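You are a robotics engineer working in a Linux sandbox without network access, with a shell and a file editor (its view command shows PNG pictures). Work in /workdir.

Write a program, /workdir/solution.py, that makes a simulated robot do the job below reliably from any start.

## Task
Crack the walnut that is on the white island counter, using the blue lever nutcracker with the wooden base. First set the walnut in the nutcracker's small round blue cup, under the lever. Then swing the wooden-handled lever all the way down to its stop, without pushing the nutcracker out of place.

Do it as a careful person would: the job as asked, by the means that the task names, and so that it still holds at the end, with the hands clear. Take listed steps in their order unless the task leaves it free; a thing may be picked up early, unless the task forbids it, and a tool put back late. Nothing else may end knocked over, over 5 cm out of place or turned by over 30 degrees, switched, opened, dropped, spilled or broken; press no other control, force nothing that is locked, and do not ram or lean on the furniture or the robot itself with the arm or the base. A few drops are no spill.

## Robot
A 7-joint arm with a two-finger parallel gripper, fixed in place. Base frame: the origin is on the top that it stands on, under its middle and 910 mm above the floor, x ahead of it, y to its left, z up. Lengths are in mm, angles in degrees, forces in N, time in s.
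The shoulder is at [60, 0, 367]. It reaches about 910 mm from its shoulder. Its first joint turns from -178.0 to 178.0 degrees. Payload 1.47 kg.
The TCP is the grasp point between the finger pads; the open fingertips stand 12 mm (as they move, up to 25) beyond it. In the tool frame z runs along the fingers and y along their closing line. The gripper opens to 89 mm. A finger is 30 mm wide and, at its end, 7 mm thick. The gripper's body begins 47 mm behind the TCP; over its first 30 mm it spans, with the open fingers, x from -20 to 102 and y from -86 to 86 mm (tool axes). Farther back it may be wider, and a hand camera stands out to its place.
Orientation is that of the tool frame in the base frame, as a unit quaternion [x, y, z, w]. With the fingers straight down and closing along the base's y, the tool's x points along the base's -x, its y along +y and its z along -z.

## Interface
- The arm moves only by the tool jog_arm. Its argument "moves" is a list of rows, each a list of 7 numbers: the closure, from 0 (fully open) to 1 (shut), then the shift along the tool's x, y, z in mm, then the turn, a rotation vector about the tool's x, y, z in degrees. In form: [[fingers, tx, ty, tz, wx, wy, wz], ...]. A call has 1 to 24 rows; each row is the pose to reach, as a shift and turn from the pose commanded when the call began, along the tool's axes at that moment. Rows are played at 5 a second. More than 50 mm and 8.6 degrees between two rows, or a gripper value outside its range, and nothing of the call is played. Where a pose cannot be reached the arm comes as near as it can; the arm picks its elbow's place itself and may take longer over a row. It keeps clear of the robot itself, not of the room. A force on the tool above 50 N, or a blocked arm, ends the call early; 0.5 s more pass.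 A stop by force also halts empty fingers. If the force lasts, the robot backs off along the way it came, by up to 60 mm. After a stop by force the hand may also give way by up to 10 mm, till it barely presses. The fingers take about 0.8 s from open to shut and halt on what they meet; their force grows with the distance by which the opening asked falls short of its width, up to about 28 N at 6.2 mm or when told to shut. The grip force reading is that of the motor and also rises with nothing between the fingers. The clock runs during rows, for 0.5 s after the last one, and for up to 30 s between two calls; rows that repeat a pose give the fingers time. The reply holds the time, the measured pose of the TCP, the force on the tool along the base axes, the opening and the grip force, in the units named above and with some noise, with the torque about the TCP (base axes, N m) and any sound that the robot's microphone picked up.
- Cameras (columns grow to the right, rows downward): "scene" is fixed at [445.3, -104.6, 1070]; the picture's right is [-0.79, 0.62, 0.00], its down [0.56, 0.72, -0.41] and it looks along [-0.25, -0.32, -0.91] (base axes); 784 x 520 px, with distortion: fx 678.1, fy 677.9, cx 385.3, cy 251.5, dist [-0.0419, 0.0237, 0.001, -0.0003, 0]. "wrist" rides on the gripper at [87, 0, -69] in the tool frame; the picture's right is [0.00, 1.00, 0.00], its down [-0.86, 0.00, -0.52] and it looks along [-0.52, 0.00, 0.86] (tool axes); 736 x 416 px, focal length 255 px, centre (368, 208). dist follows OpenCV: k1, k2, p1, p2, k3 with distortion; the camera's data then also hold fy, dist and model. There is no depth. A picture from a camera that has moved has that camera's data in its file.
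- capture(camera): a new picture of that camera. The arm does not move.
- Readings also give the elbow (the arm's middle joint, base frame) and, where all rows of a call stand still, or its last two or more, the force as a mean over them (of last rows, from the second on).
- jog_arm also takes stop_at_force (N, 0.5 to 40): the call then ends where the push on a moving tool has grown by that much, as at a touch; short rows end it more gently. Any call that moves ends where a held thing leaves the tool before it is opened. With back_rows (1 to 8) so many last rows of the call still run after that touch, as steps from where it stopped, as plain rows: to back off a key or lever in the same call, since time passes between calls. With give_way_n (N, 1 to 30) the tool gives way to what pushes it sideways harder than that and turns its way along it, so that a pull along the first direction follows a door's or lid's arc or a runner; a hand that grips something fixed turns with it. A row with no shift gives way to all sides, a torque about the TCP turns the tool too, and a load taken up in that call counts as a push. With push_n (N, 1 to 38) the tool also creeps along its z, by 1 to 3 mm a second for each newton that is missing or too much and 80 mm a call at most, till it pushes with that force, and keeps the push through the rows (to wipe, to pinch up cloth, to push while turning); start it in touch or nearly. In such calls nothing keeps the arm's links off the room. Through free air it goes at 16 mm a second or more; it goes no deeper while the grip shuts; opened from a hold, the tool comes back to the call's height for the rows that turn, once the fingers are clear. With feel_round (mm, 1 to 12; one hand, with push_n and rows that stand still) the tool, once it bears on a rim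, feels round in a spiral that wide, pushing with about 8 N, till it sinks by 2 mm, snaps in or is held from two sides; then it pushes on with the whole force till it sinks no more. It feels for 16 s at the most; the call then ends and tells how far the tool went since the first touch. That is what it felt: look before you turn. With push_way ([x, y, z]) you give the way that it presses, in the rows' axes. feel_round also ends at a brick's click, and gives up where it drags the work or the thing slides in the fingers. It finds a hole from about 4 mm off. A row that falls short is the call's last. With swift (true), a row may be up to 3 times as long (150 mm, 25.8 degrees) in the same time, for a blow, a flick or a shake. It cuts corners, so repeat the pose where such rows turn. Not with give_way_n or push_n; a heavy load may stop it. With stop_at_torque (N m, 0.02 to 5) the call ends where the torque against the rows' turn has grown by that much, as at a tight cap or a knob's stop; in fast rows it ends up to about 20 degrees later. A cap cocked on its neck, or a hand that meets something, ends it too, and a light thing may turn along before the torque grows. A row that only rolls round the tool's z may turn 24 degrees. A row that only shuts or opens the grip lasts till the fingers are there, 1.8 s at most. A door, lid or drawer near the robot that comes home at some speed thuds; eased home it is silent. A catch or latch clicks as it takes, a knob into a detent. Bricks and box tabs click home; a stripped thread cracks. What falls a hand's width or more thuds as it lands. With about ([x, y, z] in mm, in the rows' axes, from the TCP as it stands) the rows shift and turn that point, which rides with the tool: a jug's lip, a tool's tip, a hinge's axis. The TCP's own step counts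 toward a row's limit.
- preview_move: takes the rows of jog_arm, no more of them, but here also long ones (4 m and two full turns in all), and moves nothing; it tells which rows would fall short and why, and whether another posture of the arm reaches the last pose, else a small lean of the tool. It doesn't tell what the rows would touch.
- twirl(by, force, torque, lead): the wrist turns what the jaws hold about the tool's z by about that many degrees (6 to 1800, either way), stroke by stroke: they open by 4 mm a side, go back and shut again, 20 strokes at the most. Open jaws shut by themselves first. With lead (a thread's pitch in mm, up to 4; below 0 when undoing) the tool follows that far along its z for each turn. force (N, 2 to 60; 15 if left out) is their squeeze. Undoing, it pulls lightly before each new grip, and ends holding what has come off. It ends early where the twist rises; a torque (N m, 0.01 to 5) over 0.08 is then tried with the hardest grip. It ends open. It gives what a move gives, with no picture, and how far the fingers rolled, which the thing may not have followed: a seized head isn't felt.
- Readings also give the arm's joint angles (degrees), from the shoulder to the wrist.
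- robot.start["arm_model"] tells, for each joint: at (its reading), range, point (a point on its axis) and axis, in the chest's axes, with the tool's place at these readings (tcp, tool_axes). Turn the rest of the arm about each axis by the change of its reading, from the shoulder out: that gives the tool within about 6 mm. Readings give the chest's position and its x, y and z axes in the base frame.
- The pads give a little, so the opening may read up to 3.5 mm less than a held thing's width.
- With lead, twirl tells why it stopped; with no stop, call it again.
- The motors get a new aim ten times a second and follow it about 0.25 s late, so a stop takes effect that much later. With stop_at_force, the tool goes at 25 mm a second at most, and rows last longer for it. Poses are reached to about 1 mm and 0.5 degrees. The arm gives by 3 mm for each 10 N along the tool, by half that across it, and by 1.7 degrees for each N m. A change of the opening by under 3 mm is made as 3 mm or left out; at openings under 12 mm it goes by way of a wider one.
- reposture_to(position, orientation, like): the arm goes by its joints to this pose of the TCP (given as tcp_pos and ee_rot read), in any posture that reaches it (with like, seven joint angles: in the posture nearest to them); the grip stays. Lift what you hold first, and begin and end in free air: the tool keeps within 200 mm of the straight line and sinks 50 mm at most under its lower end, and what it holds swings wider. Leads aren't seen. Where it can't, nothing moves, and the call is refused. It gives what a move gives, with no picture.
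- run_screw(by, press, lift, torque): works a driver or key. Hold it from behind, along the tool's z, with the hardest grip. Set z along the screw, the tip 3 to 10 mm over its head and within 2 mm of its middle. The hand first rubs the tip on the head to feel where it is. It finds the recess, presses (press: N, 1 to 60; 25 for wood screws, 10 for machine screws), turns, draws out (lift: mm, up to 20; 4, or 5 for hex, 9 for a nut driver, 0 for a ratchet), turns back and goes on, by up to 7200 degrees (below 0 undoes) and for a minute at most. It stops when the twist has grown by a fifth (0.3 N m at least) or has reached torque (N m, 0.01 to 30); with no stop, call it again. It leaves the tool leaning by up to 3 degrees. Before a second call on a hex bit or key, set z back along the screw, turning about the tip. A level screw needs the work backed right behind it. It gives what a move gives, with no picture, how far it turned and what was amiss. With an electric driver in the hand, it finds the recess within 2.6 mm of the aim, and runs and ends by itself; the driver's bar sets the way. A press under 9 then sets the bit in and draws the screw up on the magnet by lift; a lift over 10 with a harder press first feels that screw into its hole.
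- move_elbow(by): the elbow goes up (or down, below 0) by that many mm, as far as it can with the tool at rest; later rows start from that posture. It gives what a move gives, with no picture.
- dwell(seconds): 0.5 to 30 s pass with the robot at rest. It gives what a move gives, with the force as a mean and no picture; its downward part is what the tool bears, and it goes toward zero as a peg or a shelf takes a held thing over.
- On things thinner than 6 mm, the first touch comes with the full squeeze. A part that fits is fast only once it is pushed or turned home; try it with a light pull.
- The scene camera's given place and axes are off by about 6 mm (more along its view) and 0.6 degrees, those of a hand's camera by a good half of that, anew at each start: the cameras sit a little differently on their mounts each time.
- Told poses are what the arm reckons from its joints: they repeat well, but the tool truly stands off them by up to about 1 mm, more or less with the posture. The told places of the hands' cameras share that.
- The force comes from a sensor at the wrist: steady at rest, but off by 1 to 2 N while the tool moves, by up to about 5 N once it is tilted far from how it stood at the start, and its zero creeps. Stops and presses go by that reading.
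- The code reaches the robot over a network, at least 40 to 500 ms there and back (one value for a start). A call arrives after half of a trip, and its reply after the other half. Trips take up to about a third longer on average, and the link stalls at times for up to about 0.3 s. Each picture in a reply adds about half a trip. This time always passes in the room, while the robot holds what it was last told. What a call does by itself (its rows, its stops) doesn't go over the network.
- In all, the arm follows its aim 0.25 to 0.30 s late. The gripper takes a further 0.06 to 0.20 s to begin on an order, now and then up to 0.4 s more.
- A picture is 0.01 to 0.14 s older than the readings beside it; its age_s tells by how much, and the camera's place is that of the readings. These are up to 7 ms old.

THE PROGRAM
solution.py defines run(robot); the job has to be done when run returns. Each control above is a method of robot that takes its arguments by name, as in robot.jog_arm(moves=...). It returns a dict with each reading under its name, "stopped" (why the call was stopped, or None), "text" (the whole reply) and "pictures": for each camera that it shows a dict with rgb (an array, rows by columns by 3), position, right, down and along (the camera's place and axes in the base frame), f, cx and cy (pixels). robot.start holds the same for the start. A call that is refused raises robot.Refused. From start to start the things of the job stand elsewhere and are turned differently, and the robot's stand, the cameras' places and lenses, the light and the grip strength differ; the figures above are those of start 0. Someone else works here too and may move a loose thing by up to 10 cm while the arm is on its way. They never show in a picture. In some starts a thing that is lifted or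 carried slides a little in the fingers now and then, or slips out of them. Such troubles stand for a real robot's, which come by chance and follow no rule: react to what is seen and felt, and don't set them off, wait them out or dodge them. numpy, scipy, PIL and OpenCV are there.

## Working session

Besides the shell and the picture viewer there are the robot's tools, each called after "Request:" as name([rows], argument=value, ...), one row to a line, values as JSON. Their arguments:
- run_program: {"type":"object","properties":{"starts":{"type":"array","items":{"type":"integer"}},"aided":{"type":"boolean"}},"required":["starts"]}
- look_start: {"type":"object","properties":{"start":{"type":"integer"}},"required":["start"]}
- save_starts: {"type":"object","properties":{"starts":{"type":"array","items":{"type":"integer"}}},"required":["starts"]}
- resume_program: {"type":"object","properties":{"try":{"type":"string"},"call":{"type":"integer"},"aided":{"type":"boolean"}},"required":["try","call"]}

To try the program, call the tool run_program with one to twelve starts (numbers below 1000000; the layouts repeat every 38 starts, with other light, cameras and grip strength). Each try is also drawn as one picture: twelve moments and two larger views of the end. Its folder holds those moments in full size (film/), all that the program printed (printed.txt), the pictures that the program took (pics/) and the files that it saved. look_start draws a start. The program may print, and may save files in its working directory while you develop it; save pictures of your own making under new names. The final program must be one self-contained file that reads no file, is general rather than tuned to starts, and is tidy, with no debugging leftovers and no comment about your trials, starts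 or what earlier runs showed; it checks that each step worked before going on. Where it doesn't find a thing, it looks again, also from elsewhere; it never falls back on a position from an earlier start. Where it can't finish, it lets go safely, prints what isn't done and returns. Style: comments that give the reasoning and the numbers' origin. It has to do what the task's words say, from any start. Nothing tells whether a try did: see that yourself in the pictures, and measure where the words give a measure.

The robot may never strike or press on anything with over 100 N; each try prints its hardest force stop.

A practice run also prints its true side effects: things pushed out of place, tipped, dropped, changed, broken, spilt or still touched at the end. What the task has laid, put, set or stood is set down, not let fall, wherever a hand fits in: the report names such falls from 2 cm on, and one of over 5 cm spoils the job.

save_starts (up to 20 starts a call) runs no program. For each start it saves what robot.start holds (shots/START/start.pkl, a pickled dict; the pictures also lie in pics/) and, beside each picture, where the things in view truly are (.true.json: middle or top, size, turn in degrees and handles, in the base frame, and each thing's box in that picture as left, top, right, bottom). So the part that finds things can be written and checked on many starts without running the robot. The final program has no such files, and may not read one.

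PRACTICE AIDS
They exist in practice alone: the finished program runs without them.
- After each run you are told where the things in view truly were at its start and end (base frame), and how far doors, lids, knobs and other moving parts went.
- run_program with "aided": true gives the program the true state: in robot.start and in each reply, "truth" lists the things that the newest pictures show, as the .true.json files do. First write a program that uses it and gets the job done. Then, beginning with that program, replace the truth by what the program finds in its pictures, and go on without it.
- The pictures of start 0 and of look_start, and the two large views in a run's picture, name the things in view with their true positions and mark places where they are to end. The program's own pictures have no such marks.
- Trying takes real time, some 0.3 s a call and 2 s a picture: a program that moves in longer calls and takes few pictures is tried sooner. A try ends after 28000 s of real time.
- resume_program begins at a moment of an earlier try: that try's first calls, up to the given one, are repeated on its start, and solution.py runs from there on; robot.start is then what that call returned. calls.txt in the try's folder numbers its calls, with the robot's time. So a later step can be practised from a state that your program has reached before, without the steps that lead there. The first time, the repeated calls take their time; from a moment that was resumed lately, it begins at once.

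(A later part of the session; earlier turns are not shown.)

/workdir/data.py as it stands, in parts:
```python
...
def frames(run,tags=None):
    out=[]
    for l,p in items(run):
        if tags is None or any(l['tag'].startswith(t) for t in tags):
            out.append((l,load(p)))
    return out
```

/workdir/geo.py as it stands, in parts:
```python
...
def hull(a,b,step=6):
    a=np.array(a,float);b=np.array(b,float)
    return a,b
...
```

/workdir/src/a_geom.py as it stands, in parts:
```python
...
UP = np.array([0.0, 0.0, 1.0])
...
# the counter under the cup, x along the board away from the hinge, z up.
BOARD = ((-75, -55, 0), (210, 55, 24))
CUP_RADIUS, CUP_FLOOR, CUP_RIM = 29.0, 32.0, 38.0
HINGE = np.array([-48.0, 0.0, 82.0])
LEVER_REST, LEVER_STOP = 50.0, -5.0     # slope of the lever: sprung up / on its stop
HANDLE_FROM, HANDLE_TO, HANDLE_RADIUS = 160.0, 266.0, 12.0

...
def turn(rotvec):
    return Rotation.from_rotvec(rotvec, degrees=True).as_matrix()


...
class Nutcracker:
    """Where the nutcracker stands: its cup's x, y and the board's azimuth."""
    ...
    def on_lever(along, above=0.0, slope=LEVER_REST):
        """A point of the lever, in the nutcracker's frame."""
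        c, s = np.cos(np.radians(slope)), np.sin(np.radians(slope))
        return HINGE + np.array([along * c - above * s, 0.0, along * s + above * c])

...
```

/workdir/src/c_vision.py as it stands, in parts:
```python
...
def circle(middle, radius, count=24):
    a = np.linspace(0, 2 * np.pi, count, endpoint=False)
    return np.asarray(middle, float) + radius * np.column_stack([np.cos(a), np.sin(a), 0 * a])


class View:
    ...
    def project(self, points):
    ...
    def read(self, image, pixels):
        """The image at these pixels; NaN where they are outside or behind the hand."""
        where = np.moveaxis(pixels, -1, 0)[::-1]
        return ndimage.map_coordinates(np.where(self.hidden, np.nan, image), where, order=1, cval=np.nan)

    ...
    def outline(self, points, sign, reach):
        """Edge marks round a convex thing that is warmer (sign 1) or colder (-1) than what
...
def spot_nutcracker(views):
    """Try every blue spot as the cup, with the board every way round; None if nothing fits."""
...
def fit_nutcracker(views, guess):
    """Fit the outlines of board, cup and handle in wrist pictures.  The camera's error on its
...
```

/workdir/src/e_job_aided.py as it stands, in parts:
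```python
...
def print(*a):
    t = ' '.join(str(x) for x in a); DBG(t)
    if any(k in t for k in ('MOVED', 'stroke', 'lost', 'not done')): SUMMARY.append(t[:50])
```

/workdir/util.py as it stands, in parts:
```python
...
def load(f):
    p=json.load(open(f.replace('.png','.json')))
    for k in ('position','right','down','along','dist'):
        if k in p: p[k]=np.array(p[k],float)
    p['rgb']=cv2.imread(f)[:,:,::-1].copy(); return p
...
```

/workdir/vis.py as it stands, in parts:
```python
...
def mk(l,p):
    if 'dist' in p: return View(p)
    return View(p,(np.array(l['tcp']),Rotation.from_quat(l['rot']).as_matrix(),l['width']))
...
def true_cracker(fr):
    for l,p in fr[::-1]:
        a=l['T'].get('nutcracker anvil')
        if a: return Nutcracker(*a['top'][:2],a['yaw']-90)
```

```bash
cd /workdir && cat src/c_vision.py src/d_plan.py src/e_job_aided.py
```

```text
# ---------------------------------------------------------------------------
# Pictures
#
# Colours are judged by "warmth", log(red / blue) less that of the white counter,
# which cancels the light's strength and cast.  The nutcracker's blue has -0.4, its
# board +0.25, its handle and the walnut +0.5.
# ---------------------------------------------------------------------------

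def ramp(value, zero, one):
    return np.clip((value - zero) / (one - zero), 0, 1)


def circle(middle, radius, count=24):
    a = np.linspace(0, 2 * np.pi, count, endpoint=False)
    return np.asarray(middle, float) + radius * np.column_stack([np.cos(a), np.sin(a), 0 * a])


class View:
    """One picture with its camera.  `hand` is (TCP, tool axes, opening) for the wrist camera."""

    def __init__(self, picture, hand=None):
        self.picture, self.hand = picture, hand
        self.mount(np.zeros(6))
        colour = np.log(np.asarray(picture["rgb"], np.float32) + 8)     # 8 keeps the dark parts' grain small
        grey = colour.mean(2)
        colour -= np.median(colour[grey >= np.percentile(grey, 70)], axis=0)
        self.light = colour.mean(2)
        self.warmth = cv2.GaussianBlur(colour[..., 0] - colour[..., 2], (0, 0), 0.7)
        self.hidden = np.zeros(grey.shape, np.uint8)
        if hand:
            for part in hand_parts(hand[2]):
                points = part @ hand[1].T + hand[0]
                points = points[(points - self.position) @ self.axes[2] > 15]
                if len(points) and part[:, 0].max() < 70:           # not the camera itself
                    cv2.fillConvexPoly(self.hidden, cv2.convexHull(self.project(points).astype(np.int32)), 1)
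            self.hidden = cv2.dilate(self.hidden, np.ones((15, 15), np.uint8))
            self.hidden[int(0.9 * len(grey)):] = 1                  # the gripper's body

    def mount(self, error):
        """Shift (mm) and turn (degrees) the camera from its told place, along its own axes."""
        told = np.array([self.picture[name] for name in ("right", "down", "along")], float)
        self.position = np.array(self.picture["position"], float) + error[:3] @ told
        self.axes = turn(error[3:]).T @ told

    def project(self, points):
        p, q = self.picture, (points - self.position) @ self.axes.T
        x, y = np.moveaxis(q[..., :2] / np.maximum(q[..., 2:], 1), -1, 0)
        if p.get("dist") is not None:
            k1, k2, p1, p2, k3 = p["dist"]
            r = np.minimum(x * x + y * y, 1)
            gain = 1 + r * (k1 + r * (k2 + r * k3))
            x, y = x * gain + 2 * p1 * x * y + p2 * (r + 2 * x * x), y * gain + p1 * (r + 2 * y * y) + 2 * p2 * x * y
        return np.stack([p["cx"] + p["f"] * x, p["cy"] + p.get("fy", p["f"]) * y], axis=-1)

    def read(self, image, pixels):
        """The image at these pixels; NaN where they are outside or behind the hand."""
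        where = np.moveaxis(pixels, -1, 0)[::-1]
        return ndimage.map_coordinates(np.where(self.hidden, np.nan, image), where, order=1, cval=np.nan)

    def at(self, image, points):
        return self.read(image, self.project(points))

    def outline(self, points, sign, reach):
        """Edge marks round a convex thing that is warmer (sign 1) or colder (-1) than what
        is behind it, within `reach` mm of where it is expected.  Returns outward normals
        and how far along them the marks lie."""
        offset = points - self.position
        if (offset @ self.axes[2]).min() < 30:
            return np.zeros((0, 2)), np.zeros(0)
        span = max(3.0, reach * self.picture["f"] / (offset.mean(0) @ self.axes[2]))
        hull = cv2.convexHull(self.project(points).astype(np.float32))[:, 0]
        sides = np.roll(hull, -1, axis=0) - hull
        ends = np.cumsum(np.linalg.norm(sides, axis=1))
        walk = np.linspace(0, ends[-1], 48, endpoint=False)
        k = np.searchsorted(ends, walk)
        along = sides[k] / np.linalg.norm(sides[k], axis=1, keepdims=True)
        spots, normals = hull[k] + sides[k] - (ends[k] - walk)[:, None] * along, along[:, ::-1] * [1, -1]
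        steps = np.arange(-span - 1.5, span + 1.6, 0.25)
        profile = sign * self.read(self.warmth, spots[:, None] + steps[:, None] * normals[:, None])
        drop = np.nan_to_num(profile[:, :-12] - profile[:, 12:], nan=np.inf)        # over 3 pixels
        best = drop.argmax(1)
        good = (0.08 < drop.max(1)) & (drop.max(1) < np.inf) & (0 < best) & (best < drop.shape[1] - 1)
        return normals[good], ((normals * spots).sum(1) + steps[best + 6])[good]

    def misfit(self, points, marks):
        """How far (pixels) the outline of these points lies outside the marks."""
        normals, distances = marks
        return (normals @ self.project(points).T).max(1, initial=-np.inf) - distances


def mean_seen(values, axis, least=1):
    """Mean of the values that are not NaN; NaN where there are fewer than `least`."""
    count = np.isfinite(values).sum(axis)
    return np.where(count >= least, np.nansum(values, axis) / np.maximum(count, 1), np.nan)


def counter_grid(step, reach=850.0):
    """Points of the counter's plane within the arm's reach."""
    x, y = np.meshgrid(*[np.arange(-reach, reach, step)] * 2, indexing="ij")
    return np.stack([x + SHOULDER[0], y, 0 * x], axis=-1)


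# ---------------------------------------------------------------------------
# Finding the nutcracker
# ---------------------------------------------------------------------------

def spot_nutcracker(views):
    """Try every blue spot as the cup, with the board every way round; None if nothing fits."""
    blue = [ramp(view.warmth, -0.05, -0.2) for view in views]
    wood = [ramp(view.warmth, 0.08, 0.16) * ramp(view.light, -1.2, -0.8) for view in views]
    plain = [ramp(np.abs(view.warmth), 0.16, 0.08) for view in views]

    def share(images, points):
        seen = np.array([view.at(image, points) for view, image in zip(views, images)])
        return mean_seen(mean_seen(seen, 0), -1, points.shape[-2] // 3)

    cups = counter_grid(6).reshape(-1, 3)
    cups = cups[share(blue, cups[:, None] + CUP_FLOOR * UP) > 0.6]
    cup, around = circle(CUP_RIM * UP, 15, 6), circle(BOARD[1][2] * UP, 46, 12)
    fit = np.nan_to_num(share(blue, cups[:, None] + cup) * np.minimum(share(wood, cups[:, None] + around), 0.6))
    options = [Nutcracker(x, y, yaw) for x, y, _ in cups[np.argsort(-fit)[:60]] for yaw in range(0, 360, 4)]
    if not options:
        return None
    lever = Nutcracker.on_lever
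    parts = [(blue, cup), (blue, [lever(d) for d in range(0, 140, 20)]),
             (wood, [(u, v, 24) for u in range(50, 205, 30) for v in (-44, 0, 44)]),
             (wood, [lever(d) for d in range(175, 260, 20)]),
             (plain, [(u, v, 8) for u in range(50, 205, 50) for v in (-72, 72)] + [(230, -30, 8), (230, 30, 8)])]
    shares = np.array([share(images, np.array([o.to_base(part) for o in options])) for images, part in parts])
    scores = np.nan_to_num(shares, nan=0.6).prod(0)         # a part out of view counts as a middling match
    DBG('spot', scores.max().round(2), shares[:, scores.argmax()].round(2))
    return options[scores.argmax()] if scores.max() > 0.3 else None


def fit_nutcracker(views, guess):
    """Fit the outlines of board, cup and handle in wrist pictures.  The camera's error on its
    mount is the same in all of them, so it is fitted too.  Returns the nutcracker (None if
    the outlines do not match) and that error."""
    ring = np.column_stack([0 * circle(UP, 1)[:, 0], circle(UP, HANDLE_RADIUS)[:, :2]]) @ turn([0, LEVER_REST, 0])
    parts = [(1, np.array(list(itertools.product(*zip(*BOARD))), float)),
             (-1, np.vstack([circle(z * UP, CUP_RADIUS, 48) for z in (BOARD[1][2], CUP_RIM)])),
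             (1, np.vstack([ring + Nutcracker.on_lever(d) for d in (HANDLE_FROM, HANDLE_TO)]))]
    spread = np.array([2, 2, 3, 0.25, 0.25, 0.25])      # of the mount, from the data sheet
    state = np.concatenate([guess.place, np.zeros(6)])

    def pairs(state):
        cracker = Nutcracker(*state[:3])
        for view in views:
            view.mount(state[3:])
            for sign, part in parts:
                yield view, sign, cracker.to_base(part)

    def misfits(state):
        return np.concatenate([view.misfit(part, m) for (view, _, part), m in zip(pairs(state), marks)]
                              + [3 * state[3:] / spread])       # neighbouring marks err alike, hence the 3

    for reach in (14, 8, 4, 4):
        marks = [view.outline(part, sign, reach) for view, sign, part in pairs(state)]
        state = least_squares(misfits, state, loss="soft_l1", f_scale=0.7, diff_step=None).x
    close = np.abs(misfits(state)[:-6]) < 1.5
    DBG('fit', state.round(2), len(close), close.mean().round(2))
    return (Nutcracker(*state[:3]) if close.sum() >= 100 and close.mean() > 0.5 else None), state[3:]


# ---------------------------------------------------------------------------
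# Planning
#
# The cup lies under the raised lever, so the hand has to come in leaning far over
# with its camera on top.  That takes the last joint close to one of its two ends.
# `side` (+1 or -1) says which: the hand turns that way from the arm's own heading
# to pick the walnut, and keeps to that side from then on.
# ---------------------------------------------------------------------------

AMPLE = 20.0        # a gap that covers the errors of the cameras and of the shapes above
LEAN = 55.0         # of a grasp; near the placing lean, so the walnut arrives lying flat


class Room:
    """Everything that the hand has to keep clear of."""

    def __init__(self, cracker, clutter):
        self.cracker, self.clutter = cracker, clutter

    def distance(self, points):
        """Other things count as half as far away: their shapes are only roughly known."""
        return np.min([to_robot(points), self.cracker.distance(points), self.clutter(points) / 2], axis=0)

    def clearance(self, poses, hand):
        """The least gap that hand and wrist leave at any of the poses.  The counter's
        height is known exactly, so 4 mm above it are as good as 20 beside a thing."""
        points = np.vstack([hand @ axes_of(pose).T + pose[:3] for pose in poses])
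        balls = np.vstack([wrist_balls(pose) for pose in poses])
        return min(self.distance(points).min(), 5 * points[:, 2].min(), balls[:, 2].min() - 55,
                   (np.min([to_robot(balls), self.cracker.distance(balls), self.clutter(balls)]) - 55))


def grasps(room, nut):
    """Poses that can take the walnut, best first: room round the hand counts most, then a
    lean near LEAN, then a heading across the arm, where its wrist has the most play."""
    hand, ranked = hand_points(PICK_OPENING)[::2], []
    for lean in (LEAN, 60, 65, 45, 35, 20):
        for turned in (side * t for side in (1, -1) for t in range(50, 245, 5)):
            pose = holding(nut, bearing(nut) + turned, lean)
            if abs(turned + wrap(bearing(nut) - bearing(backed_off(pose, WRIST_BACK)))) > 205:
                continue        # beyond the last joint's range
            gap = room.clearance([pose], hand)
            if gap > 0:
                gap = min(gap, room.clearance([backed_off(pose, d) for d in (25, 55, 100)], hand))
                ranked.append((min(gap, AMPLE) - abs(lean - LEAN) / 8 - abs(abs(turned) - 80) / 40, gap, pose))
    ranked.sort(key=lambda entry: -entry[0])
    DBG('grasps', [(float(round(s, 1)), float(round(g, 1)), round(p[3] - bearing(nut)), round(p[4])) for s, g, p in ranked[:6]])
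    return [pose for _, gap, pose in ranked if gap > 0]


def elbow_ahead(pose):
    """How far the elbow stands out from the first joint's axis, towards the wrist.
    At 52 mm the upper arm is upright and joints 1 and 3 line up; an arm that comes
    down from there twists round until they reach their ends."""
    wrist = wrist_joint(pose)
    return (elbow_over(wrist) - SHOULDER) @ direction(bearing(wrist))


def routes(room, start, goal, side, hand, keep_low):
    """Clear ways from start to goal, shortest first: straight, or by one or two poses in
    between.  With keep_low, height counts as length: a walnut that slips must not fall far."""
    middle = bearing((start + goal) / 2)
    levels = [(r, z, 80, LEAN) for r in (240, 290, 340) for z in (65, 130)]     # radius, height, turned, lean
    levels += [(r, z, 110, LEAN) for r in (300, 380, 460) for z in (220, 370)] + [(580, 400, 80, 0)]
    stops = [start, goal] + [around_robot(middle + a, r, z, side * turned, lean)
                             for a in (-30, -15, 0, 15, 30) for r, z, turned, lean in levels]
    stops += [shifted(pose, min(up, 400 - pose[2]) * UP) for pose in (start, goal) for up in (120, 300)]
    gaps = [room.clearance([pose], hand) for pose in (start, goal)]

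    @functools.cache
    def leg(i, j):
        """The elbow's least distance ahead on a leg, or None if the leg is not clear."""
        path = sample_path([stops[i], stops[j]], 20, 8)
        needed = min([0.75 * AMPLE] + [gaps[k] - 2 for k in (i, j) if k < 2])
        return min(map(elbow_ahead, path)) if room.clearance(path, hand) >= needed else -np.inf

    @functools.cache
    def length(i, j):
        step = stops[j] - stops[i]
        return np.linalg.norm(step[:3]) + np.linalg.norm(step[3:]) + (5 * stops[j][2] if keep_low else 0)

    hubs = range(2, len(stops))
    ways = [(0, 1)] + [(0, i, 1) for i in hubs] + [(0, i, j, 1) for i in hubs for j in hubs if i != j]
    ways.sort(key=lambda way: sum(map(length, way, way[1:])))
    for ahead in (100, 60, 20, -1000):
        ahead = min(ahead, elbow_ahead(start) - 10, elbow_ahead(goal) - 10)
        for way in list(ways):
            if all(leg(*pair) >= ahead for pair in (way[:2], way[-2:], *zip(way, way[1:]))):
                ways.remove(way)
                DBG('  route', ahead, [stops[i].round().tolist() for i in way])
                yield [stops[i] for i in way[1:]]


CL = [(471,-170,36,90),(415,-269,36,36),(500,-290,36,36),(111,-221,52,126),(74,-156,12,110),(-100,-306,125,150),(300,-569,70,222)]
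def known_clutter(N):
    def f(P):
        q=N.to_local(P)
        return np.min([to_cylinder(q,np.array([u,v,0.]),np.array([u,v,h*1.]),r) for u,v,r,h in CL],0)
    return f


class Job:
    def __init__(self, robot):
        self.robot, self.arm = robot, Arm(robot)
        self.T = {}; self.log = []; self.side = 0
        self.note(robot.start, 'start')

    def note(self, r, tag):
        for t in r['truth']: self.T[t['name']] = t
        seen = {t['name'] for t in r['truth']}
        w = self.T.get('walnut', {}); a = self.T.get('nutcracker anvil', {})
        print('##', tag, self.arm.reply['clock'], 'W', w.get('centre'), w.get('yaw'), w.get('tilt'), 'walnut' in seen, 'A', a.get('top'), a.get('yaw'), 'lever', self.T.get('nutcracker lever', {}).get('now'))
        self.log.append(dict(tag=tag, truth=r['truth'], T=dict(self.T), tcp=self.arm.reply['tcp_pos'], rot=self.arm.reply['ee_rot'], width=self.arm.width()))
        import json; json.dump(self.log, open('log.json', 'w'))

    def look(self, tag, camera='wrist'):
        self.note(self.robot.capture(camera=camera), tag)

    def nut(self):
        return np.array(self.T['walnut']['centre'])

    def nutcracker(self):
        if 'nutcracker anvil' in self.T:
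            a = self.T['nutcracker anvil']; return Nutcracker(*a['top'][:2], a['yaw'] - 90)
        l = self.T['nutcracker lever']; yaw = azimuth_of(l['axis']) - 90; o = np.array(l['pivot']) + 48 * direction(yaw)
        return Nutcracker(o[0], o[1], yaw)

    def travel(self, goal, carrying=False, then=()):
        hand = hand_points(self.arm.width())[::2]
        for way in itertools.islice(routes(self.room, self.arm.pose, goal, self.side, hand, carrying), 8):
            if self.arm.can_follow([*way, *then]):
                return self.arm.follow(way)
        return False

    def survey(self):
        arm = self.arm
        al = bearing(self.nutcracker().origin) if any('nutcracker' in k for k in self.T) else bearing(arm.pose)
        arm.reposture(around_robot(bearing(arm.pose), 400, 420))
        for i, (a, r, z, lean) in enumerate(((-40, 370, 370, 15), (-20, 270, 370, 10), (25, 270, 370, 10), (40, 370, 370, 15), (15, 430, 400, 15), (-15, 430, 400, 15))):
            arm.follow([around_robot(al + a, r, z, lean=lean)]); self.look('survey%d' % i)
            if i == 0: self.look('scene', 'scene')
        N = self.nutcracker()
        self.room = Room(N, known_clutter(N))

    def withdraw(self):
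        arm = self.arm
        if self.side:
            if not self.travel(around_robot(bearing(arm.pose), 580, 400, self.side * 80)):
                print('not done: no way up')
            arm.follow([around_robot(bearing(arm.pose), 400, 420)])
            arm.reposture(arm.pose)
            self.side = 0

    def approach(self, nut):
        options = grasps(self.room, nut)[:15]
        for again in (False, True):
            if not self.side:
                self.arm.follow([around_robot(bearing(self.arm.pose), 580, 400)])
            for grasp in options:
                side = np.sign(grasp[3] - bearing(nut))
                if self.side not in (0, side): continue
                before, self.side = self.side, side
                if self.travel(backed_off(grasp, 100), then=[grasp]):
                    return grasp
                self.side = before
            self.withdraw()
        raise Unfinished('no grasp')

    def pick(self):
        arm = self.arm
        arm.set_opening(PICK_OPENING)
        for _ in range(4):
            nut = self.nut()
            grasp = self.approach(nut)
            self.look('look100')
            if np.linalg.norm(self.nut() - nut) > 8: print('MOVED', nut, self.nut()); continue
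            arm.follow([backed_off(grasp, 35)], step=20); self.look('look40')
            if np.linalg.norm(self.nut() - nut) > 8: print('MOVED late', nut, self.nut()); arm.follow([backed_off(grasp, 100)]); continue
            arm.follow([shifted(grasp, -arm.lag())], step=10, stop_at_force=5)
            arm.set_opening(15); self.look('grip')
            arm.follow([shifted(backed_off(grasp, 45), 5 * UP)], step=15); self.look('lifted')
            return 25 < arm.width() < 42

    def place(self):
        arm, N, side = self.arm, self.room.cracker, self.side
        def at(back, z): return holding(N.origin + back * direction(N.yaw + side * 14) + z * UP, N.facing + side * 14, 68, side * 15)
        if not self.travel(at(130, 62), True, then=[at(0, 62), at(0, 47)]): self.look('lost'); return False
        self.look('gate130')
        if not arm.follow([at(60, 62)], step=20): self.look('lost'); return False
        self.look('gate60')
        if not arm.follow([at(0, 62)], step=10, stop_at_force=5): self.look('lost'); return False
        arm.follow([shifted(at(0, 44), -arm.lag())], step=2, stop_at_force=4); self.look('down')
        print('touch', (arm.pose[:3] + axes_of(arm.pose) @ GRIP)[2])
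        arm.follow([shifted(arm.pose, 1.5 * UP)])
        arm.set_opening(arm.width() + 9)
        self.look('open')
        arm.follow([shifted(arm.pose, 8 * UP)], step=4)
        arm.follow([at(70, 64)], step=15); self.look('placed')
        arm.follow([at(130, 64)])
        return True

    def crack(self):
        arm, N = self.arm, self.room.cracker
        def on_handle(slope, above=0.0):
            return holding(N.to_base(N.on_lever(235, HANDLE_RADIUS + above, slope)), N.facing, -0.6 * max(slope, 0), -90 * self.side, 25 * UP)
        arm.set_opening(0)
        if not self.travel(on_handle(LEVER_REST, 40), then=[on_handle(25), on_handle(-8)]): raise Unfinished('no way to lever')
        self.look('over')
        for stroke in range(3):
            arm.follow([on_handle(s) for s in np.arange(LEVER_REST + 2, 7, -4)], loaded=True, step=20)
            slope = 8
            while arm.reply['ft_force'][2] < 34 and slope > LEVER_STOP - 1.5:
                slope -= min(3, (39 - arm.reply['ft_force'][2]) / 11, slope - LEVER_STOP + 1.5)
                if not arm.follow([on_handle(slope)] * 2, step=2.5, loaded=True): break
            reached = np.degrees(np.arcsin((arm.measured()[0][2] - 25 - HANDLE_RADIUS - HINGE[2]) / 235))
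            print('stroke', stroke, slope, reached, arm.reply['ft_force']); self.note(arm.reply, 'pressed')
            arm.follow([on_handle(s) for s in np.arange(slope + 3, LEVER_REST + 3, 4)] + [on_handle(LEVER_REST, 40)], loaded=True, step=20)
            self.note(arm.reply, 'up')
            if reached < LEVER_STOP + 1: break
        self.travel(holding(N.to_base([150, self.side * 80, 230]), N.facing + self.side * 35, 20))
        self.look('after')


def run(robot):
    job = Job(robot)
    try:
        job.survey()
        for attempt in range(5):
            if job.pick() and job.place():
                break
            if job.arm.width() > 25:
                job.arm.follow([shifted(job.arm.pose, -60 * UP)], step=3, stop_at_force=4); job.arm.follow([shifted(job.arm.pose, 1.5 * UP)]); job.arm.set_opening(job.arm.width() + 12)
                job.arm.follow([backed_off(job.arm.pose, 60)])
            job.arm.follow([shifted(job.arm.pose, 20 * UP)])
            job.arm.set_opening(PICK_OPENING)
            job.withdraw(); job.look('again')
        job.crack()
    except Unfinished as e:
        print('not done', e)
    _print(' | '.join(SUMMARY))
SUMMARY = []
_print = print
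def print(*a):
    t = ' '.join(str(x) for x in a); DBG(t)
    if any(k in t for k in ('MOVED', 'stroke', 'lost', 'not done')): SUMMARY.append(t[:50])
```

```bash
cd /workdir && cat util.py devtruth.py sheet.py data.py vis.py t12.py; ls runs | tail -40
```

```text
import json,cv2,numpy as np,pickle,glob
UP=np.array([0,0,1.])
def load(f):
    p=json.load(open(f.replace('.png','.json')))
    for k in ('position','right','down','along','dist'):
        if k in p: p[k]=np.array(p[k],float)
    p['rgb']=cv2.imread(f)[:,:,::-1].copy(); return p
def proj(p,X):
    X=np.asarray(X,float); d=X-p['position']
    z=d@p['along']; x=d@p['right']/z; y=d@p['down']/z
    if 'dist' in p:
        k1,k2,p1,p2,k3=p['dist']; r=x*x+y*y; g=1+k1*r+k2*r*r+k3*r**3
        x,y=x*g+2*p1*x*y+p2*(r+2*x*x),y*g+p1*(r+2*y*y)+2*p2*x*y
    return np.stack([p['f']*x+p['cx'],p.get('fy',p['f'])*y+p['cy']],-1)
def rect(p,o,a,b,ar,br,s=4,grid=10):
    A=np.arange(ar[0],ar[1],1/s);B=np.arange(br[1],br[0],-1/s)
    X=o+A[None,:,None]*a+B[:,None,None]*b
    uv=proj(p,X).astype(np.float32)
    im=cv2.remap(p['rgb'],uv[...,0],uv[...,1],cv2.INTER_CUBIC)[:,:,::-1]
    im=((im/255.)**0.7*255).astype(np.uint8).copy()
    ov=im.copy()
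    for x in range(int(np.ceil(ar[0]/grid))*grid,ar[1],grid):
        c=int((x-ar[0])*s); cv2.line(ov,(c,0),(c,im.shape[0]),(0,0,255) if x%(5*grid)==0 else (0,200,0),1)
        if x%(2*grid)==0: cv2.putText(im,str(x),(c+2,12),0,0.4,(0,0,200),1);cv2.putText(ov,str(x),(c+2,12),0,0.4,(0,0,200),1)
    for y in range(int(np.ceil(br[0]/grid))*grid,br[1],grid):
        c=int((br[1]-y)*s); cv2.line(ov,(0,c),(im.shape[1],c),(0,0,255) if y%(5*grid)==0 else (0,200,0),1)
        if y%(2*grid)==0: cv2.putText(im,str(y),(2,c-2),0,0.4,(0,0,200),1);cv2.putText(ov,str(y),(2,c-2),0,0.4,(0,0,200),1)
    return cv2.addWeighted(im,0.65,ov,0.35,0)
import json,pickle,numpy as np
exec(open('src/a_geom.py').read())
def truth(s):
    T={}
    for c in ('scene','wrist'):
        for x in json.load(open(f'shots/{s}/pics/000_{c}.true.json'))['things']: T[x['name']]=x
    return T
def layout(s):
    T=truth(s%38); a=T.get('nutcracker anvil')
    if a is None:
        l=T['nutcracker lever']; ax=np.array(l['axis']); yaw=round(azimuth_of(ax)/45)*45-90; o=np.array(l['pivot'])+48*direction(yaw)
        N=Nutcracker(o[0],o[1],yaw)
    else: N=Nutcracker(*a['top'][:2],a['yaw']-90)
    return N,(np.array(T['walnut']['centre']) if 'walnut' in T else None),T.get('walnut',{}).get('yaw')
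CL=[(471,-170,36,90),(415,-269,36,36),(500,-290,36,36),(111,-221,52,126),(74,-156,12,110),(-100,-306,125,150),(300,-569,70,222)]
def known_clutter(N):
    def f(P):
        q=N.to_local(P)
        return np.min([to_cylinder(q,np.array([u,v,0.]),np.array([u,v,h*1.]),r) for u,v,r,h in CL],0)
    return f
import sys,glob,json,cv2,numpy as np
def items(run):
    log=json.load(open(run+'/log.json'))
    pics=sorted(glob.glob(run+'/pics/*.png'))
    pics=[p for p in pics if not p.split('/')[-1].startswith('000')]
    L=[l for l in log if l['tag'] not in ('start','pressed','up')]
    return list(zip(L,pics))
if __name__=='__main__':
    run=sys.argv[1]; tags=sys.argv[2].split(',') if len(sys.argv)>2 else None
    ims=[]
    for l,p in items(run):
        if tags and l['tag'] not in tags: continue
        im=cv2.resize(cv2.imread(p),(736,416)); cv2.putText(im,l['tag']+' '+p.split('/')[-1],(5,20),0,0.6,(0,255,255),2); ims.append(im)
    while len(ims)%2: ims.append(ims[0]*0)
    cv2.imwrite('/tmp/sheet.png',np.vstack([np.hstack(ims[i:i+2]) for i in range(0,len(ims),2)]))
import glob,json,numpy as np
from util import load
from sheet import items
RUNS=[r for r in sorted(glob.glob('runs/01[2-9]_*')) if glob.glob(r+'/log.json')]
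def frames(run,tags=None):
    out=[]
    for l,p in items(run):
        if tags is None or any(l['tag'].startswith(t) for t in tags):
            out.append((l,load(p)))
    return out
from data import *
from devtruth import *
import sys,time
VERB=[False]
def DBG(*a):
    if VERB[0]: print(*a)
exec(open('src/c_vision.py').read())
def mk(l,p):
    if 'dist' in p: return View(p)
    return View(p,(np.array(l['tcp']),Rotation.from_quat(l['rot']).as_matrix(),l['width']))
def sno(run): return int(run.split('start')[1])
def true_cracker(fr):
    for l,p in fr[::-1]:
        a=l['T'].get('nutcracker anvil')
        if a: return Nutcracker(*a['top'][:2],a['yaw']-90)
from vis import *
np.set_printoptions(suppress=True,linewidth=160,precision=2)
runs=[r for r in RUNS if r[5:8] in('015','019','018')]
D=[]
for run in runs:
    fr=frames(run,['survey','gate130','over','after','placed']); N=true_cracker(fr)
    D.append((N,[mk(l,p) for l,p in fr],[l['tag'] for l,p in fr]))
names='u0 u1 v top bev cupr cuprb rim hfrom hto r0 r1 above slope cupu'.split()
g0=np.array([-75,210,55,24,2,29,29,38,160,266,12,12,0,50,0.])
def parts(g):
    u0,u1,v,top,bev,cr,crb,rim,hf,ht,r0,r1,ab,sl,cu=g
    ring=lambda r:np.column_stack([np.zeros(24),circle(UP,r)[:,:2]])@turn([0,sl,0])
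    B=[(a,b,z) for a in(u0,u1) for b in(-v,v) for z in (2,top-bev)]+[(a,b,top) for a in(u0+bev,u1-bev) for b in(-v+bev,v-bev)]
    return [(1,np.array(B,float)),(-1,np.vstack([circle([cu,0,top],crb,48),circle([cu,0,rim],cr,48)])),(1,np.vstack([ring(r0)+Nutcracker.on_lever(hf,ab,sl),ring(r1)+Nutcracker.on_lever(ht,ab,sl)]))]
spread=np.array([2,2,3,.25,.25,.25]); M=np.zeros((len(D),6)); g=g0.copy()
def res(i,g,m,marks):
    N,V,_=D[i]; P=parts(g); out=[]
    for v,mm in zip(V,marks):
        v.mount(m); out+=[v.misfit(N.to_base(p),k) for (s,p),k in zip(P,mm)]
    return np.concatenate(out+[2*m/spread])
for it,reach in enumerate((10,8,5,4,4)):
    marks=[]
    for i,(N,V,_) in enumerate(D):
        for v in V: v.mount(M[i])
        marks.append([[v.outline(N.to_base(p),s,reach) for s,p in parts(g)] for v in V])
    for sub in range(3):
        H=np.zeros((len(g)+6*len(D),)*2); b=np.zeros(len(H))
        for i in range(len(D)):
            r=res(i,g,M[i],marks[i]); x=np.r_[g,M[i]]
            J=np.array([(res(i,(x+e)[:len(g)],(x+e)[len(g):],marks[i])-r)/0.01 for e in np.eye(len(x))*0.01]).T
            w=1/(1+(r/1.0)**2); w[-6:]=1; idx=np.r_[np.arange(len(g)),len(g)+6*i+np.arange(6)]
            H[np.ix_(idx,idx)]+=J.T@(J*w[:,None]); b[idx]+=J.T@(w*r)
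        d=-np.linalg.solve(H+np.eye(len(H))*0.5,b); g+=d[:len(g)]; M+=d[len(g):].reshape(-1,6)
    print(dict(zip(names,g.round(1).tolist())),flush=True)
print(M.mean(0),M.std(0)); print(M)
pickle.dump(dict(zip(runs,M)),open('/tmp/mounts.pkl','wb'))
st={}
for i,(N,V,T) in enumerate(D):
    for v,t,mm in zip(V,T,marks[i]):
        v.mount(M[i])
        for k,((s,p),m) in enumerate(zip(parts(g),mm)): st.setdefault((t[:6],k),[]).extend(v.misfit(N.to_base(p),m))
for k,v in st.items():
    if len(v): print(k,len(v),np.percentile(v,[10,25,50,75,90]))
010_start1
010_start10
010_start16
010_start2
010_start4
011_start0
011_start4
012_start0
012_start4
013_start0
013_start10
013_start17
014_start15
014_start16
014_start17
014_start5
015_start1
015_start11
015_start12
015_start13
015_start14
015_start16
015_start2
015_start3
015_start6
015_start7
015_start8
015_start9
017_start22
018_start22
019_start18
019_start20
019_start21
019_start23
019_start24
019_start25
019_start32
019_start33
019_start34
019_start4
```

```bash
cd /workdir && python3 sheet.py runs/019_start20 survey0,survey1,survey2,survey3,survey4,survey5
```

```text
(no output)
```

View /tmp/sheet.png

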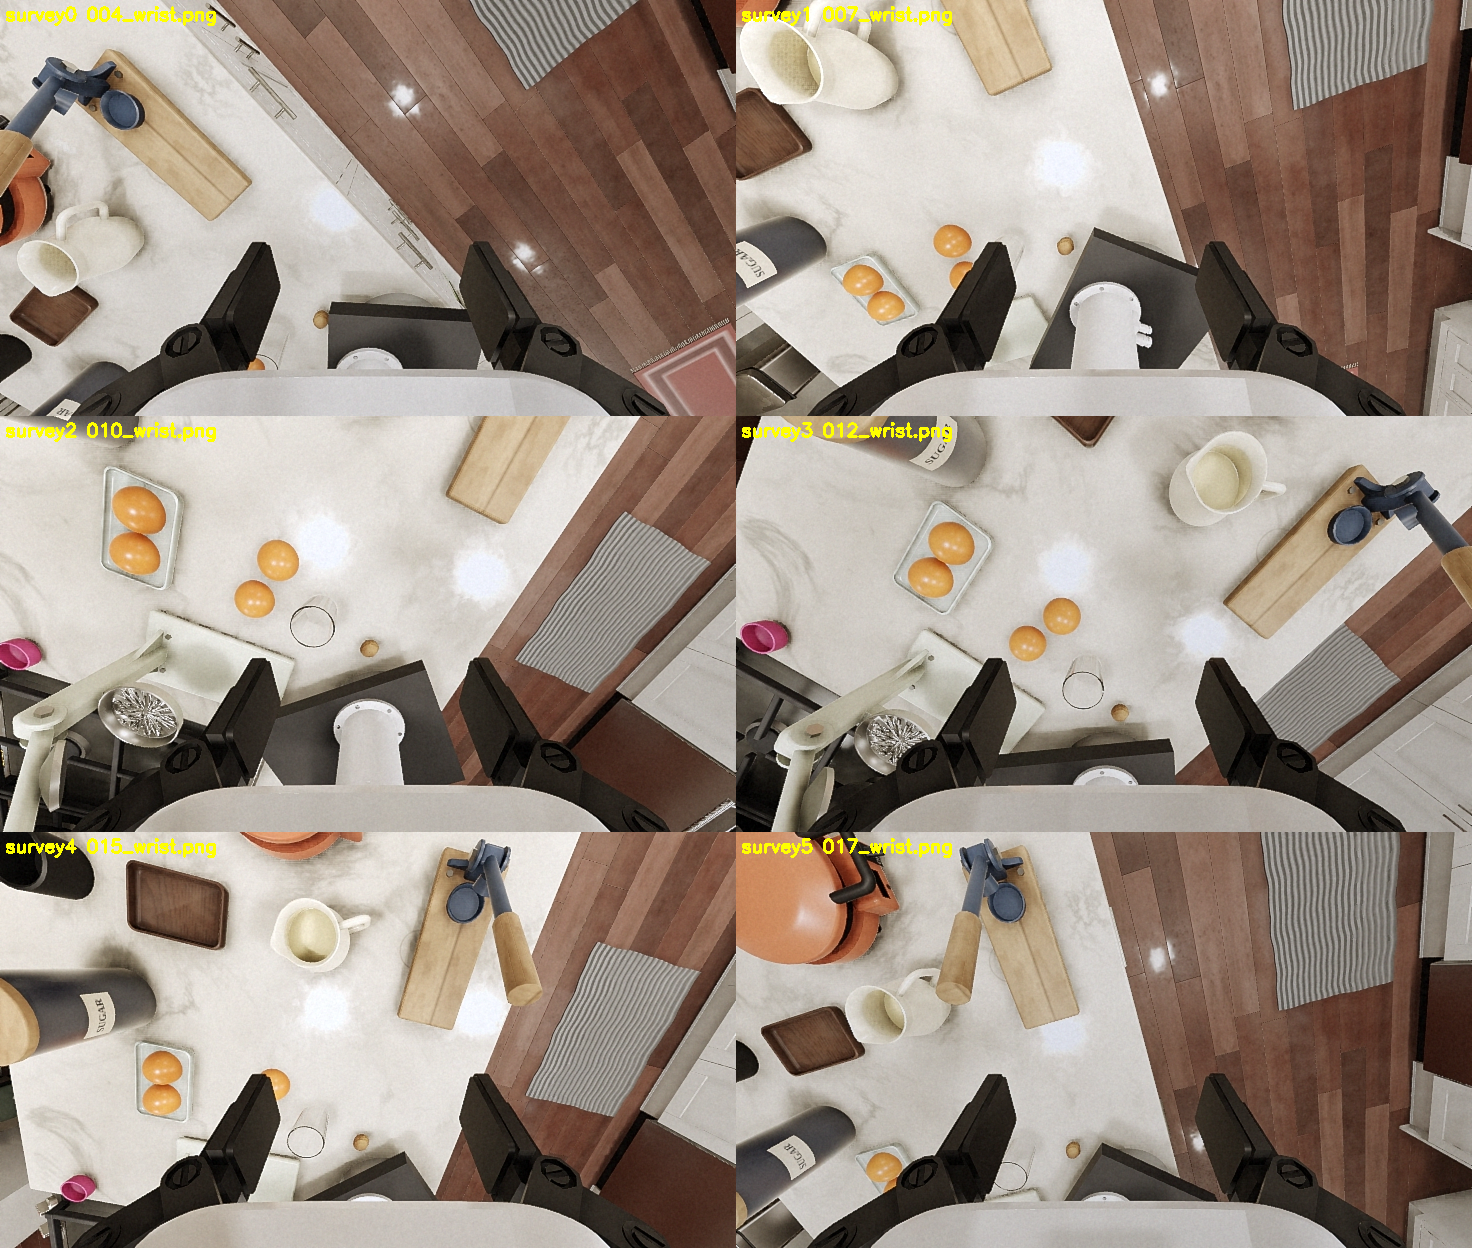

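```bash
cd /workdir && python3 - <<'E'
import re
s=open('src/a_geom.py').read()
s=s.replace("BOARD = ((-75, -55, 0), (210, 55, 24))","BOARD = ((-73.3, -54.2, 0), (209, 54.2, 24))")
s=s.replace("HANDLE_FROM, HANDLE_TO, HANDLE_RADIUS = 160.0, 266.0, 12.0","HANDLE_FROM, HANDLE_TO, HANDLE_RADIUS = 157.0, 264.0, 12.0")
s=s.replace("CUP_RADIUS, CUP_FLOOR, CUP_RIM = 29.0, 32.0, 38.0","CUP_RADIUS, CUP_FLOOR, CUP_RIM = 29.0, 32.0, 38.5")
open('src/a_geom.py','w').write(s)
s=open('src/c_vision.py').read()
old=s[s.index("    ring = np.column_stack([0 * circle(UP, 1)"):s.index("    spread = np.array([2, 2, 3")]
new='''    ring = circle(0 * UP, 1)[:, [2, 0, 1]] @ turn([0, LEVER_REST, 0])
    (u0, v0, _), (u1, v1, top) = BOARD
    parts = [(1, np.array(list(itertools.product((u0, u1), (v0, v1), (2, top - TT))))),     # its edges are rounded
             (-1, np.vstack([circle(top * UP, CUP_RADIUS - 1.7, 48), circle(CUP_RIM * UP, CUP_RADIUS, 48)])),
             (1, np.vstack([(HANDLE_RADIUS + taper) * ring + Nutcracker.on_lever(along)
                            for along, taper in ((HANDLE_FROM, -0.5), (HANDLE_TO, 0.9))]))]
'''
s=s.replace(old,new)
s=s.replace("def fit_nutcracker","TT = 2.0\nPW = 3\ndef fit_nutcracker").replace("[3 * state[3:] / spread]","[PW * state[3:] / spread]")
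open('src/c_vision.py','w').write(s)
E
cat > t13.py <<'E'
from vis import *
import vis
np.set_printoptions(suppress=True,linewidth=160,precision=1)
MM=pickle.load(open('/tmp/mounts.pkl','rb'))
for run in MM:
    fr=frames(run,['survey','gate130','placed']); N=true_cracker(fr)
    V=[mk(l,p) for l,p in fr if l['tag'].startswith('survey')]
    Vg=[mk(l,p) for l,p in fr if l['tag'].startswith('gate130')][:1]
    t=time.time(); g=spot_nutcracker(V); t1=time.time()-t
    out=[]
    for pw in (3,8):
        vis.PW=pw
        c,m=fit_nutcracker(V,g)
        out.append(c.place-N.place if c else None)
        out.append(m-MM[run])
    vis.PW=3
    c,m=fit_nutcracker(V+Vg,g); out.append(c.place-N.place if c else None)
    print(run[5:],(g.place-N.place),*out,round(t1,1),flush=True)
E
python3 t13.py
```

```text
015_start1 [  0.   3. 361.] [ -0.5  -2.1 360.7] [ 3.1 -0.8 -1.  -0.  -0.2  0.3] [  0.5  -0.6 360.8] [ 1.4 -0.4 -0.7  0.  -0.1  0.1] [ -0.7  -2.7 360.6] 0.3
015_start11 [  0.  -3. 361.] [  0.   -1.3 360.6] [ 2.3  0.2 -0.6  0.1 -0.1  0.2] [  0.1  -1.1 360.7] [ 2.2  0.4 -0.4  0.1 -0.1  0.1] [ -0.5  -2.  360.5] 0.2
015_start12 [ -6.   3. 357.] [  0.3   2.  358.8] [-3.5 -0.4  0.9 -0.1  0.2 -0.3] [ -1.2   2.1 358.6] [-2.7  0.6  1.8 -0.1  0.2 -0.2] [  1.6   2.1 359.1] 0.2
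015_start13 [-11.  -4. 357.] [  5.5   3.4 358.8] [-10.5  -0.8  -1.5  -0.1   0.6  -0.5] [ -2.5  -1.6 358.1] [-2.1  0.6 -0.1 -0.1  0.2  0.3] [  5.6   6.1 359.3] 0.2
015_start14 [-4.  2. -2.] [ 1.5 -1.7 -1.1] [-3.8 -1.9 -1.7 -0.1  0.2 -0.2] [-2.4 -0.5 -1.5] [-0.5 -0.5 -0.6  0.   0.1  0.1] [ 4.7 -0.4 -0.7] 0.3
015_start16 [ -6.   3. 361.] [  0.3   2.2 360.9] [-0.5 -0.2  0.5 -0.1  0.  -0.1] [ -1.2   3.6 360.9] [-0.7  1.7  2.2 -0.1  0.1 -0.1] [ -0.1   1.6 360.7] 0.3
015_start2 [ -6.  -3. 357.] [  1.5  -1.2 358.6] [-3.6 -0.9 -1.7  0.   0.3 -0.2] [ -3.1  -2.5 358.1] [ 1.2  1.2  0.1  0.1 -0.   0.2] [  0.6   0.7 358.7] 0.3
015_start3 [  6.  -9. 361.] [  2.3  -0.5 360.5] [ 0.2 -0.8 -1.5  0.  -0.1  0. ] [  2.9  -0.9 360.6] [ 0.2 -0.7 -2.1  0.1 -0.1 -0. ] [  0.7  -0.6 360.5] 0.3
015_start6 [  7.  -4. 361.] [  2.3  -1.3 360.7] [-0.  -2.3 -2.7 -0.1  0.  -0. ] [  2.7  -1.  360.8] [-0.3 -2.1 -2.5 -0.   0.1 -0.1] [  0.9  -0.3 360.6] 0.3
015_start7 [  1.  -3. 361.] [  1.5  -0.  360.7] [ 1.5 -0.4 -1.3  0.  -0.2  0. ] [  1.7   0.4 360.8] [ 0.9  0.  -1.1  0.  -0.2 -0. ] [  0.4  -1.6 360.4] 0.3
015_start8 [  1.   3. 361.] [  1.2  -0.5 360.8] [ 1.2 -0.9 -1.1 -0.  -0.1  0. ] [  0.8   0.7 360.9] [ 0.9  0.7 -0.1  0.1 -0.1  0. ] [  0.5  -0.5 360.6] 0.3
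015_start9 [  1.   8. 361.] [  2.8   0.4 360.7] [ 0.1 -0.8 -1.6 -0.  -0.1 -0.1] [  4.1   2.3 360.9] [-1.8 -1.1 -1.3 -0.1 -0.1 -0.3] [  1.6  -0.4 360.5] 0.3
018_start22 [  2. -10.  -2.] [ 5.  -3.2 -1. ] [-8.6 -1.4 -2.7 -0.   0.5 -0.5] [ 3.3 -2.6 -1.1] [-6.3 -0.1 -2.3  0.1  0.3 -0.3] [ 6.4 -4.4 -0.7] 0.3
019_start18 [  7.  -3. 361.] [ -1.1   0.5 361. ] [ 3.3  0.6  1.1 -0.1 -0.2  0.2] [ -0.8   0.9 361. ] [ 2.3  1.4  1.3  0.  -0.1  0.2] [ -0.8  -0.8 360.6] 0.3
019_start20 [  1.  -4. 357.] [  4.7   0.1 358.8] [-5.4 -1.8 -2.6 -0.   0.2 -0.3] [  3.   -2.  358.8] [-2.  -2.3 -2.9 -0.1  0.  -0.1] [  6.6   3.  359.2] 0.3
019_start21 [ 2.  4. -2.] [-0.4 -4.6 -1.3] [-2.5 -2.9 -4.4 -0.1  0.2 -0. ] [-0.9 -2.7 -1.3] [-1.9 -0.6 -2.6  0.1  0.2  0. ] [ 6.8 -3.1 -0.5] 0.3
019_start23 [ -5.  -4. 357.] [  0.7  -1.7 358.1] [-4.  -0.5 -1.5 -0.   0.3  0.1] [ -1.6  -2.9 358. ] [-1.  -0.  -0.9 -0.   0.1  0.3] [  4.4   2.4 358.9] 0.3
019_start24 [  6.  -3. 361.] [  0.6   1.1 360.6] [-1.1 -0.8 -0.4 -0.1  0.1 -0.1] [  1.    1.7 360.7] [-1.7 -0.2 -0.3 -0.1  0.1 -0.2] [ -2.    0.2 360.7] 0.3
019_start25 [  1.   2. 361.] [ -2.   -3.3 360.4] [ 3.5 -0.6 -0.9 -0.  -0.1  0.3] [ -2.4  -2.  360.5] [ 2.6  1.   0.2  0.1 -0.   0.3] [ -1.8  -2.8 360.7] 0.3
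019_start32 [ -5.   2. 361.] [ -0.9  -2.1 360.6] [ 3.3 -0.1 -1.   0.  -0.2  0.2] [ -0.6  -1.7 360.7] [ 2.9 -0.3 -1.  -0.  -0.1  0.2] [ -1.   -3.2 360.4] 0.3
019_start33 [  0.  -3. 361.] [  0.6  -1.6 360.6] [ 2.4 -1.1 -1.1 -0.1 -0.2  0.2] [  2.   -1.9 360.5] [ 0.9 -1.9 -2.1 -0.1 -0.1  0.1] [ -0.6  -1.3 360.5] 0.3
019_start34 [  0.  -3. 361.] [  0.8  -0.8 360.8] [ 2.3 -1.1 -1.  -0.  -0.1  0.1] [  0.6  -1.  360.8] [ 2.5 -1.1 -1.  -0.  -0.2  0.1] [ -0.   -1.6 360.6] 0.3
019_start4 [-4. -4. -2.] [-3.8 -1.4 -1.3] [ 1.2 -0.7 -1.5 -0.   0.   0.3] [-4.4 -1.6 -1.3] [ 1.9 -0.4 -1.7  0.  -0.   0.3] [ 0.6 -0.6 -0.9] 0.3
```

```bash
cd /workdir && python3 - <<'E'
s=open('src/c_vision.py').read()
a=s.index("    def outline(self"); b=s.index("def mean_seen")
new='''    def hull(self, points):
        """The outline of a convex thing in the picture: corners, sides and their outward normals."""
        pixels = self.project(points)
        corners = pixels[cv2.convexHull(pixels.astype(np.float32), returnPoints=False)[:, 0]]
        sides = np.roll(corners, -1, axis=0) - corners
        return corners, sides, sides[:, ::-1] * [1, -1] / np.linalg.norm(sides, axis=1, keepdims=True)

    def edge_marks(self, points, sign, reach):
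        """Pixels on the edge of a convex thing that is warmer (sign 1) or colder (-1) than
        what is behind it, sought within `reach` mm of where it is expected."""
        depths = (points - self.position) @ self.axes[2]
        if depths.min() < 30:
            return np.zeros((0, 2))
        span = max(3.0, reach * self.picture["f"] / depths.mean())
        corners, sides, normals = self.hull(points)
        lengths = np.linalg.norm(sides, axis=1)
        walk = np.linspace(0, lengths.sum(), 48, endpoint=False)
        k = np.searchsorted(lengths.cumsum(), walk)
        spots = corners[k] + sides[k] * (1 - (lengths.cumsum()[k] - walk) / lengths[k])[:, None]
        steps = np.arange(-span - 1.5, span + 1.6, 0.25)
        profile = sign * self.read(self.warmth, spots[:, None] + steps[:, None] * normals[k, None])
        drop = np.nan_to_num(profile[:, :-12] - profile[:, 12:], nan=np.inf)        # over 3 pixels
        best = drop.argmax(1)
        good = (0.08 < drop.max(1)) & (drop.max(1) < np.inf) & (0 < best) & (best < drop.shape[1] - 1)
        return (spots + steps[best + 6, None] * normals[k])[good]

    def misfit(self, points, marks):
        """How far (pixels) the marks lie outside the outline of these points."""
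        if not len(marks):
            return np.zeros(0)
        corners, _, normals = self.hull(points)
        return (marks @ normals.T - (corners * normals).sum(1)).max(1)


'''
s=s[:a]+new+s[b:]
s=s.replace("view.outline(","view.edge_marks(")
open('src/c_vision.py','w').write(s)
s=open('t12.py').read().replace('v.outline(','v.edge_marks(')
open('t12.py','w').write(s)
E
time python3 t12.py
```

```text
{'u0': -73.4, 'u1': 209.2, 'v': 54.2, 'top': 27.9, 'bev': 6.7, 'cupr': 28.8, 'cuprb': 27.4, 'rim': 38.4, 'hfrom': 158.3, 'hto': 264.2, 'r0': 12.1, 'r1': 12.4, 'above': -0.6, 'slope': 50.0, 'cupu': -0.0}
{'u0': -73.3, 'u1': 209.2, 'v': 54.2, 'top': 27.7, 'bev': 6.4, 'cupr': 29.0, 'cuprb': 27.1, 'rim': 38.5, 'hfrom': 157.8, 'hto': 264.0, 'r0': 11.9, 'r1': 12.6, 'above': -0.6, 'slope': 50.0, 'cupu': -0.0}
{'u0': -73.3, 'u1': 209.1, 'v': 54.2, 'top': 27.4, 'bev': 5.9, 'cupr': 29.1, 'cuprb': 26.8, 'rim': 38.6, 'hfrom': 157.7, 'hto': 264.0, 'r0': 11.9, 'r1': 12.7, 'above': -0.6, 'slope': 50.0, 'cupu': -0.0}
{'u0': -73.3, 'u1': 209.1, 'v': 54.2, 'top': 27.2, 'bev': 5.6, 'cupr': 29.1, 'cuprb': 26.7, 'rim': 38.5, 'hfrom': 157.7, 'hto': 264.0, 'r0': 11.9, 'r1': 12.7, 'above': -0.7, 'slope': 50.1, 'cupu': -0.0}
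{'u0': -73.3, 'u1': 209.1, 'v': 54.2, 'top': 27.1, 'bev': 5.5, 'cupr': 29.1, 'cuprb': 26.6, 'rim': 38.5, 'hfrom': 157.7, 'hto': 264.0, 'r0': 11.9, 'r1': 12.7, 'above': -0.7, 'slope': 50.1, 'cupu': -0.0}
[-0.49  0.12 -1.85 -0.24  0.08 -0.03] [1.87 2.81 4.54 0.25 0.21 0.24]
[[  0.01   0.34   0.72  -0.02   0.51  -0.08]
 [ -2.54   3.14  -3.35  -0.57  -0.     0.04]
 [  2.64  -1.19  -4.73   0.06   0.36  -0.11]
 [ -1.37  -0.93  -2.43   0.07  -0.26  -0.25]
 [  0.44   0.26  -5.74  -0.62  -0.11  -0.25]
 [  0.66  -4.24  -4.3    0.01  -0.27   0.11]
 [ -3.61  -2.49  -4.54  -0.45   0.47  -0.17]
 [ -0.53  -1.81   5.84  -0.14   0.07   0.25]
 [  0.16   4.19  -2.61  -0.34  -0.03   0.23]
 [ -1.15   4.66  -1.2   -0.18  -0.18   0.04]
 [ -0.85  -6.99  -2.24  -0.56   0.33  -0.01]
 [  3.7    0.77  -6.39   0.14   0.08   0.32]
 [  1.8   -0.84   3.5   -0.26  -0.01   0.5 ]
 [ -0.66  -1.24   2.05  -0.13   0.08  -0.27]
 [ -1.98   4.24  -6.19  -0.78   0.14   0.09]
 [  1.61  -0.17  -7.05  -0.37   0.3   -0.01]
 [ -2.02   2.26  -4.82  -0.09  -0.07  -0.12]
 [  1.87  -2.03   6.1   -0.25  -0.     0.21]
 [ -0.77  -1.17  -3.87  -0.53   0.01  -0.31]
 [ -3.13   2.77 -11.1   -0.01  -0.01  -0.11]
 [ -0.66   2.76   6.53   0.03  -0.    -0.11]
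 [ -2.84   2.11   0.88  -0.18   0.21  -0.08]
 [ -2.1   -1.56   2.33  -0.24   0.14  -0.65]]
('survey', 0) 4883 [-0.75 -0.49 -0.01  0.25  0.5 ]
('survey', 1) 4183 [-1.01 -0.72 -0.24  0.24  0.51]
('survey', 2) 2954 [-1.79 -0.82 -0.18  0.35  0.88]
('gate13', 0) 326 [-0.56 -0.08  0.4   0.67  1.1 ]
('gate13', 1) 1044 [-1.1  -0.27  0.3   0.97  1.49]
('placed', 0) 147 [-0.66 -0.25  0.41  0.89  1.36]
('placed', 1) 929 [-1.93 -0.24  0.47  1.28  2.5 ]
('over', 0) 828 [-1.04 -0.54 -0.01  0.63  1.15]
('over', 1) 871 [-1.48 -0.76 -0.07  0.5   1.04]
('over', 2) 842 [-2.41 -1.41 -0.46  0.51  1.53]
('after', 0) 726 [-0.63 -0.24  0.22  0.71  0.97]
('after', 1) 891 [-1.64 -0.44  0.16  0.61  0.9 ]
('after', 2) 743 [-0.5  -0.05  0.47  1.16  2.53]
real	0m18.109s
user	0m17.648s
sys	0m0.632s
```

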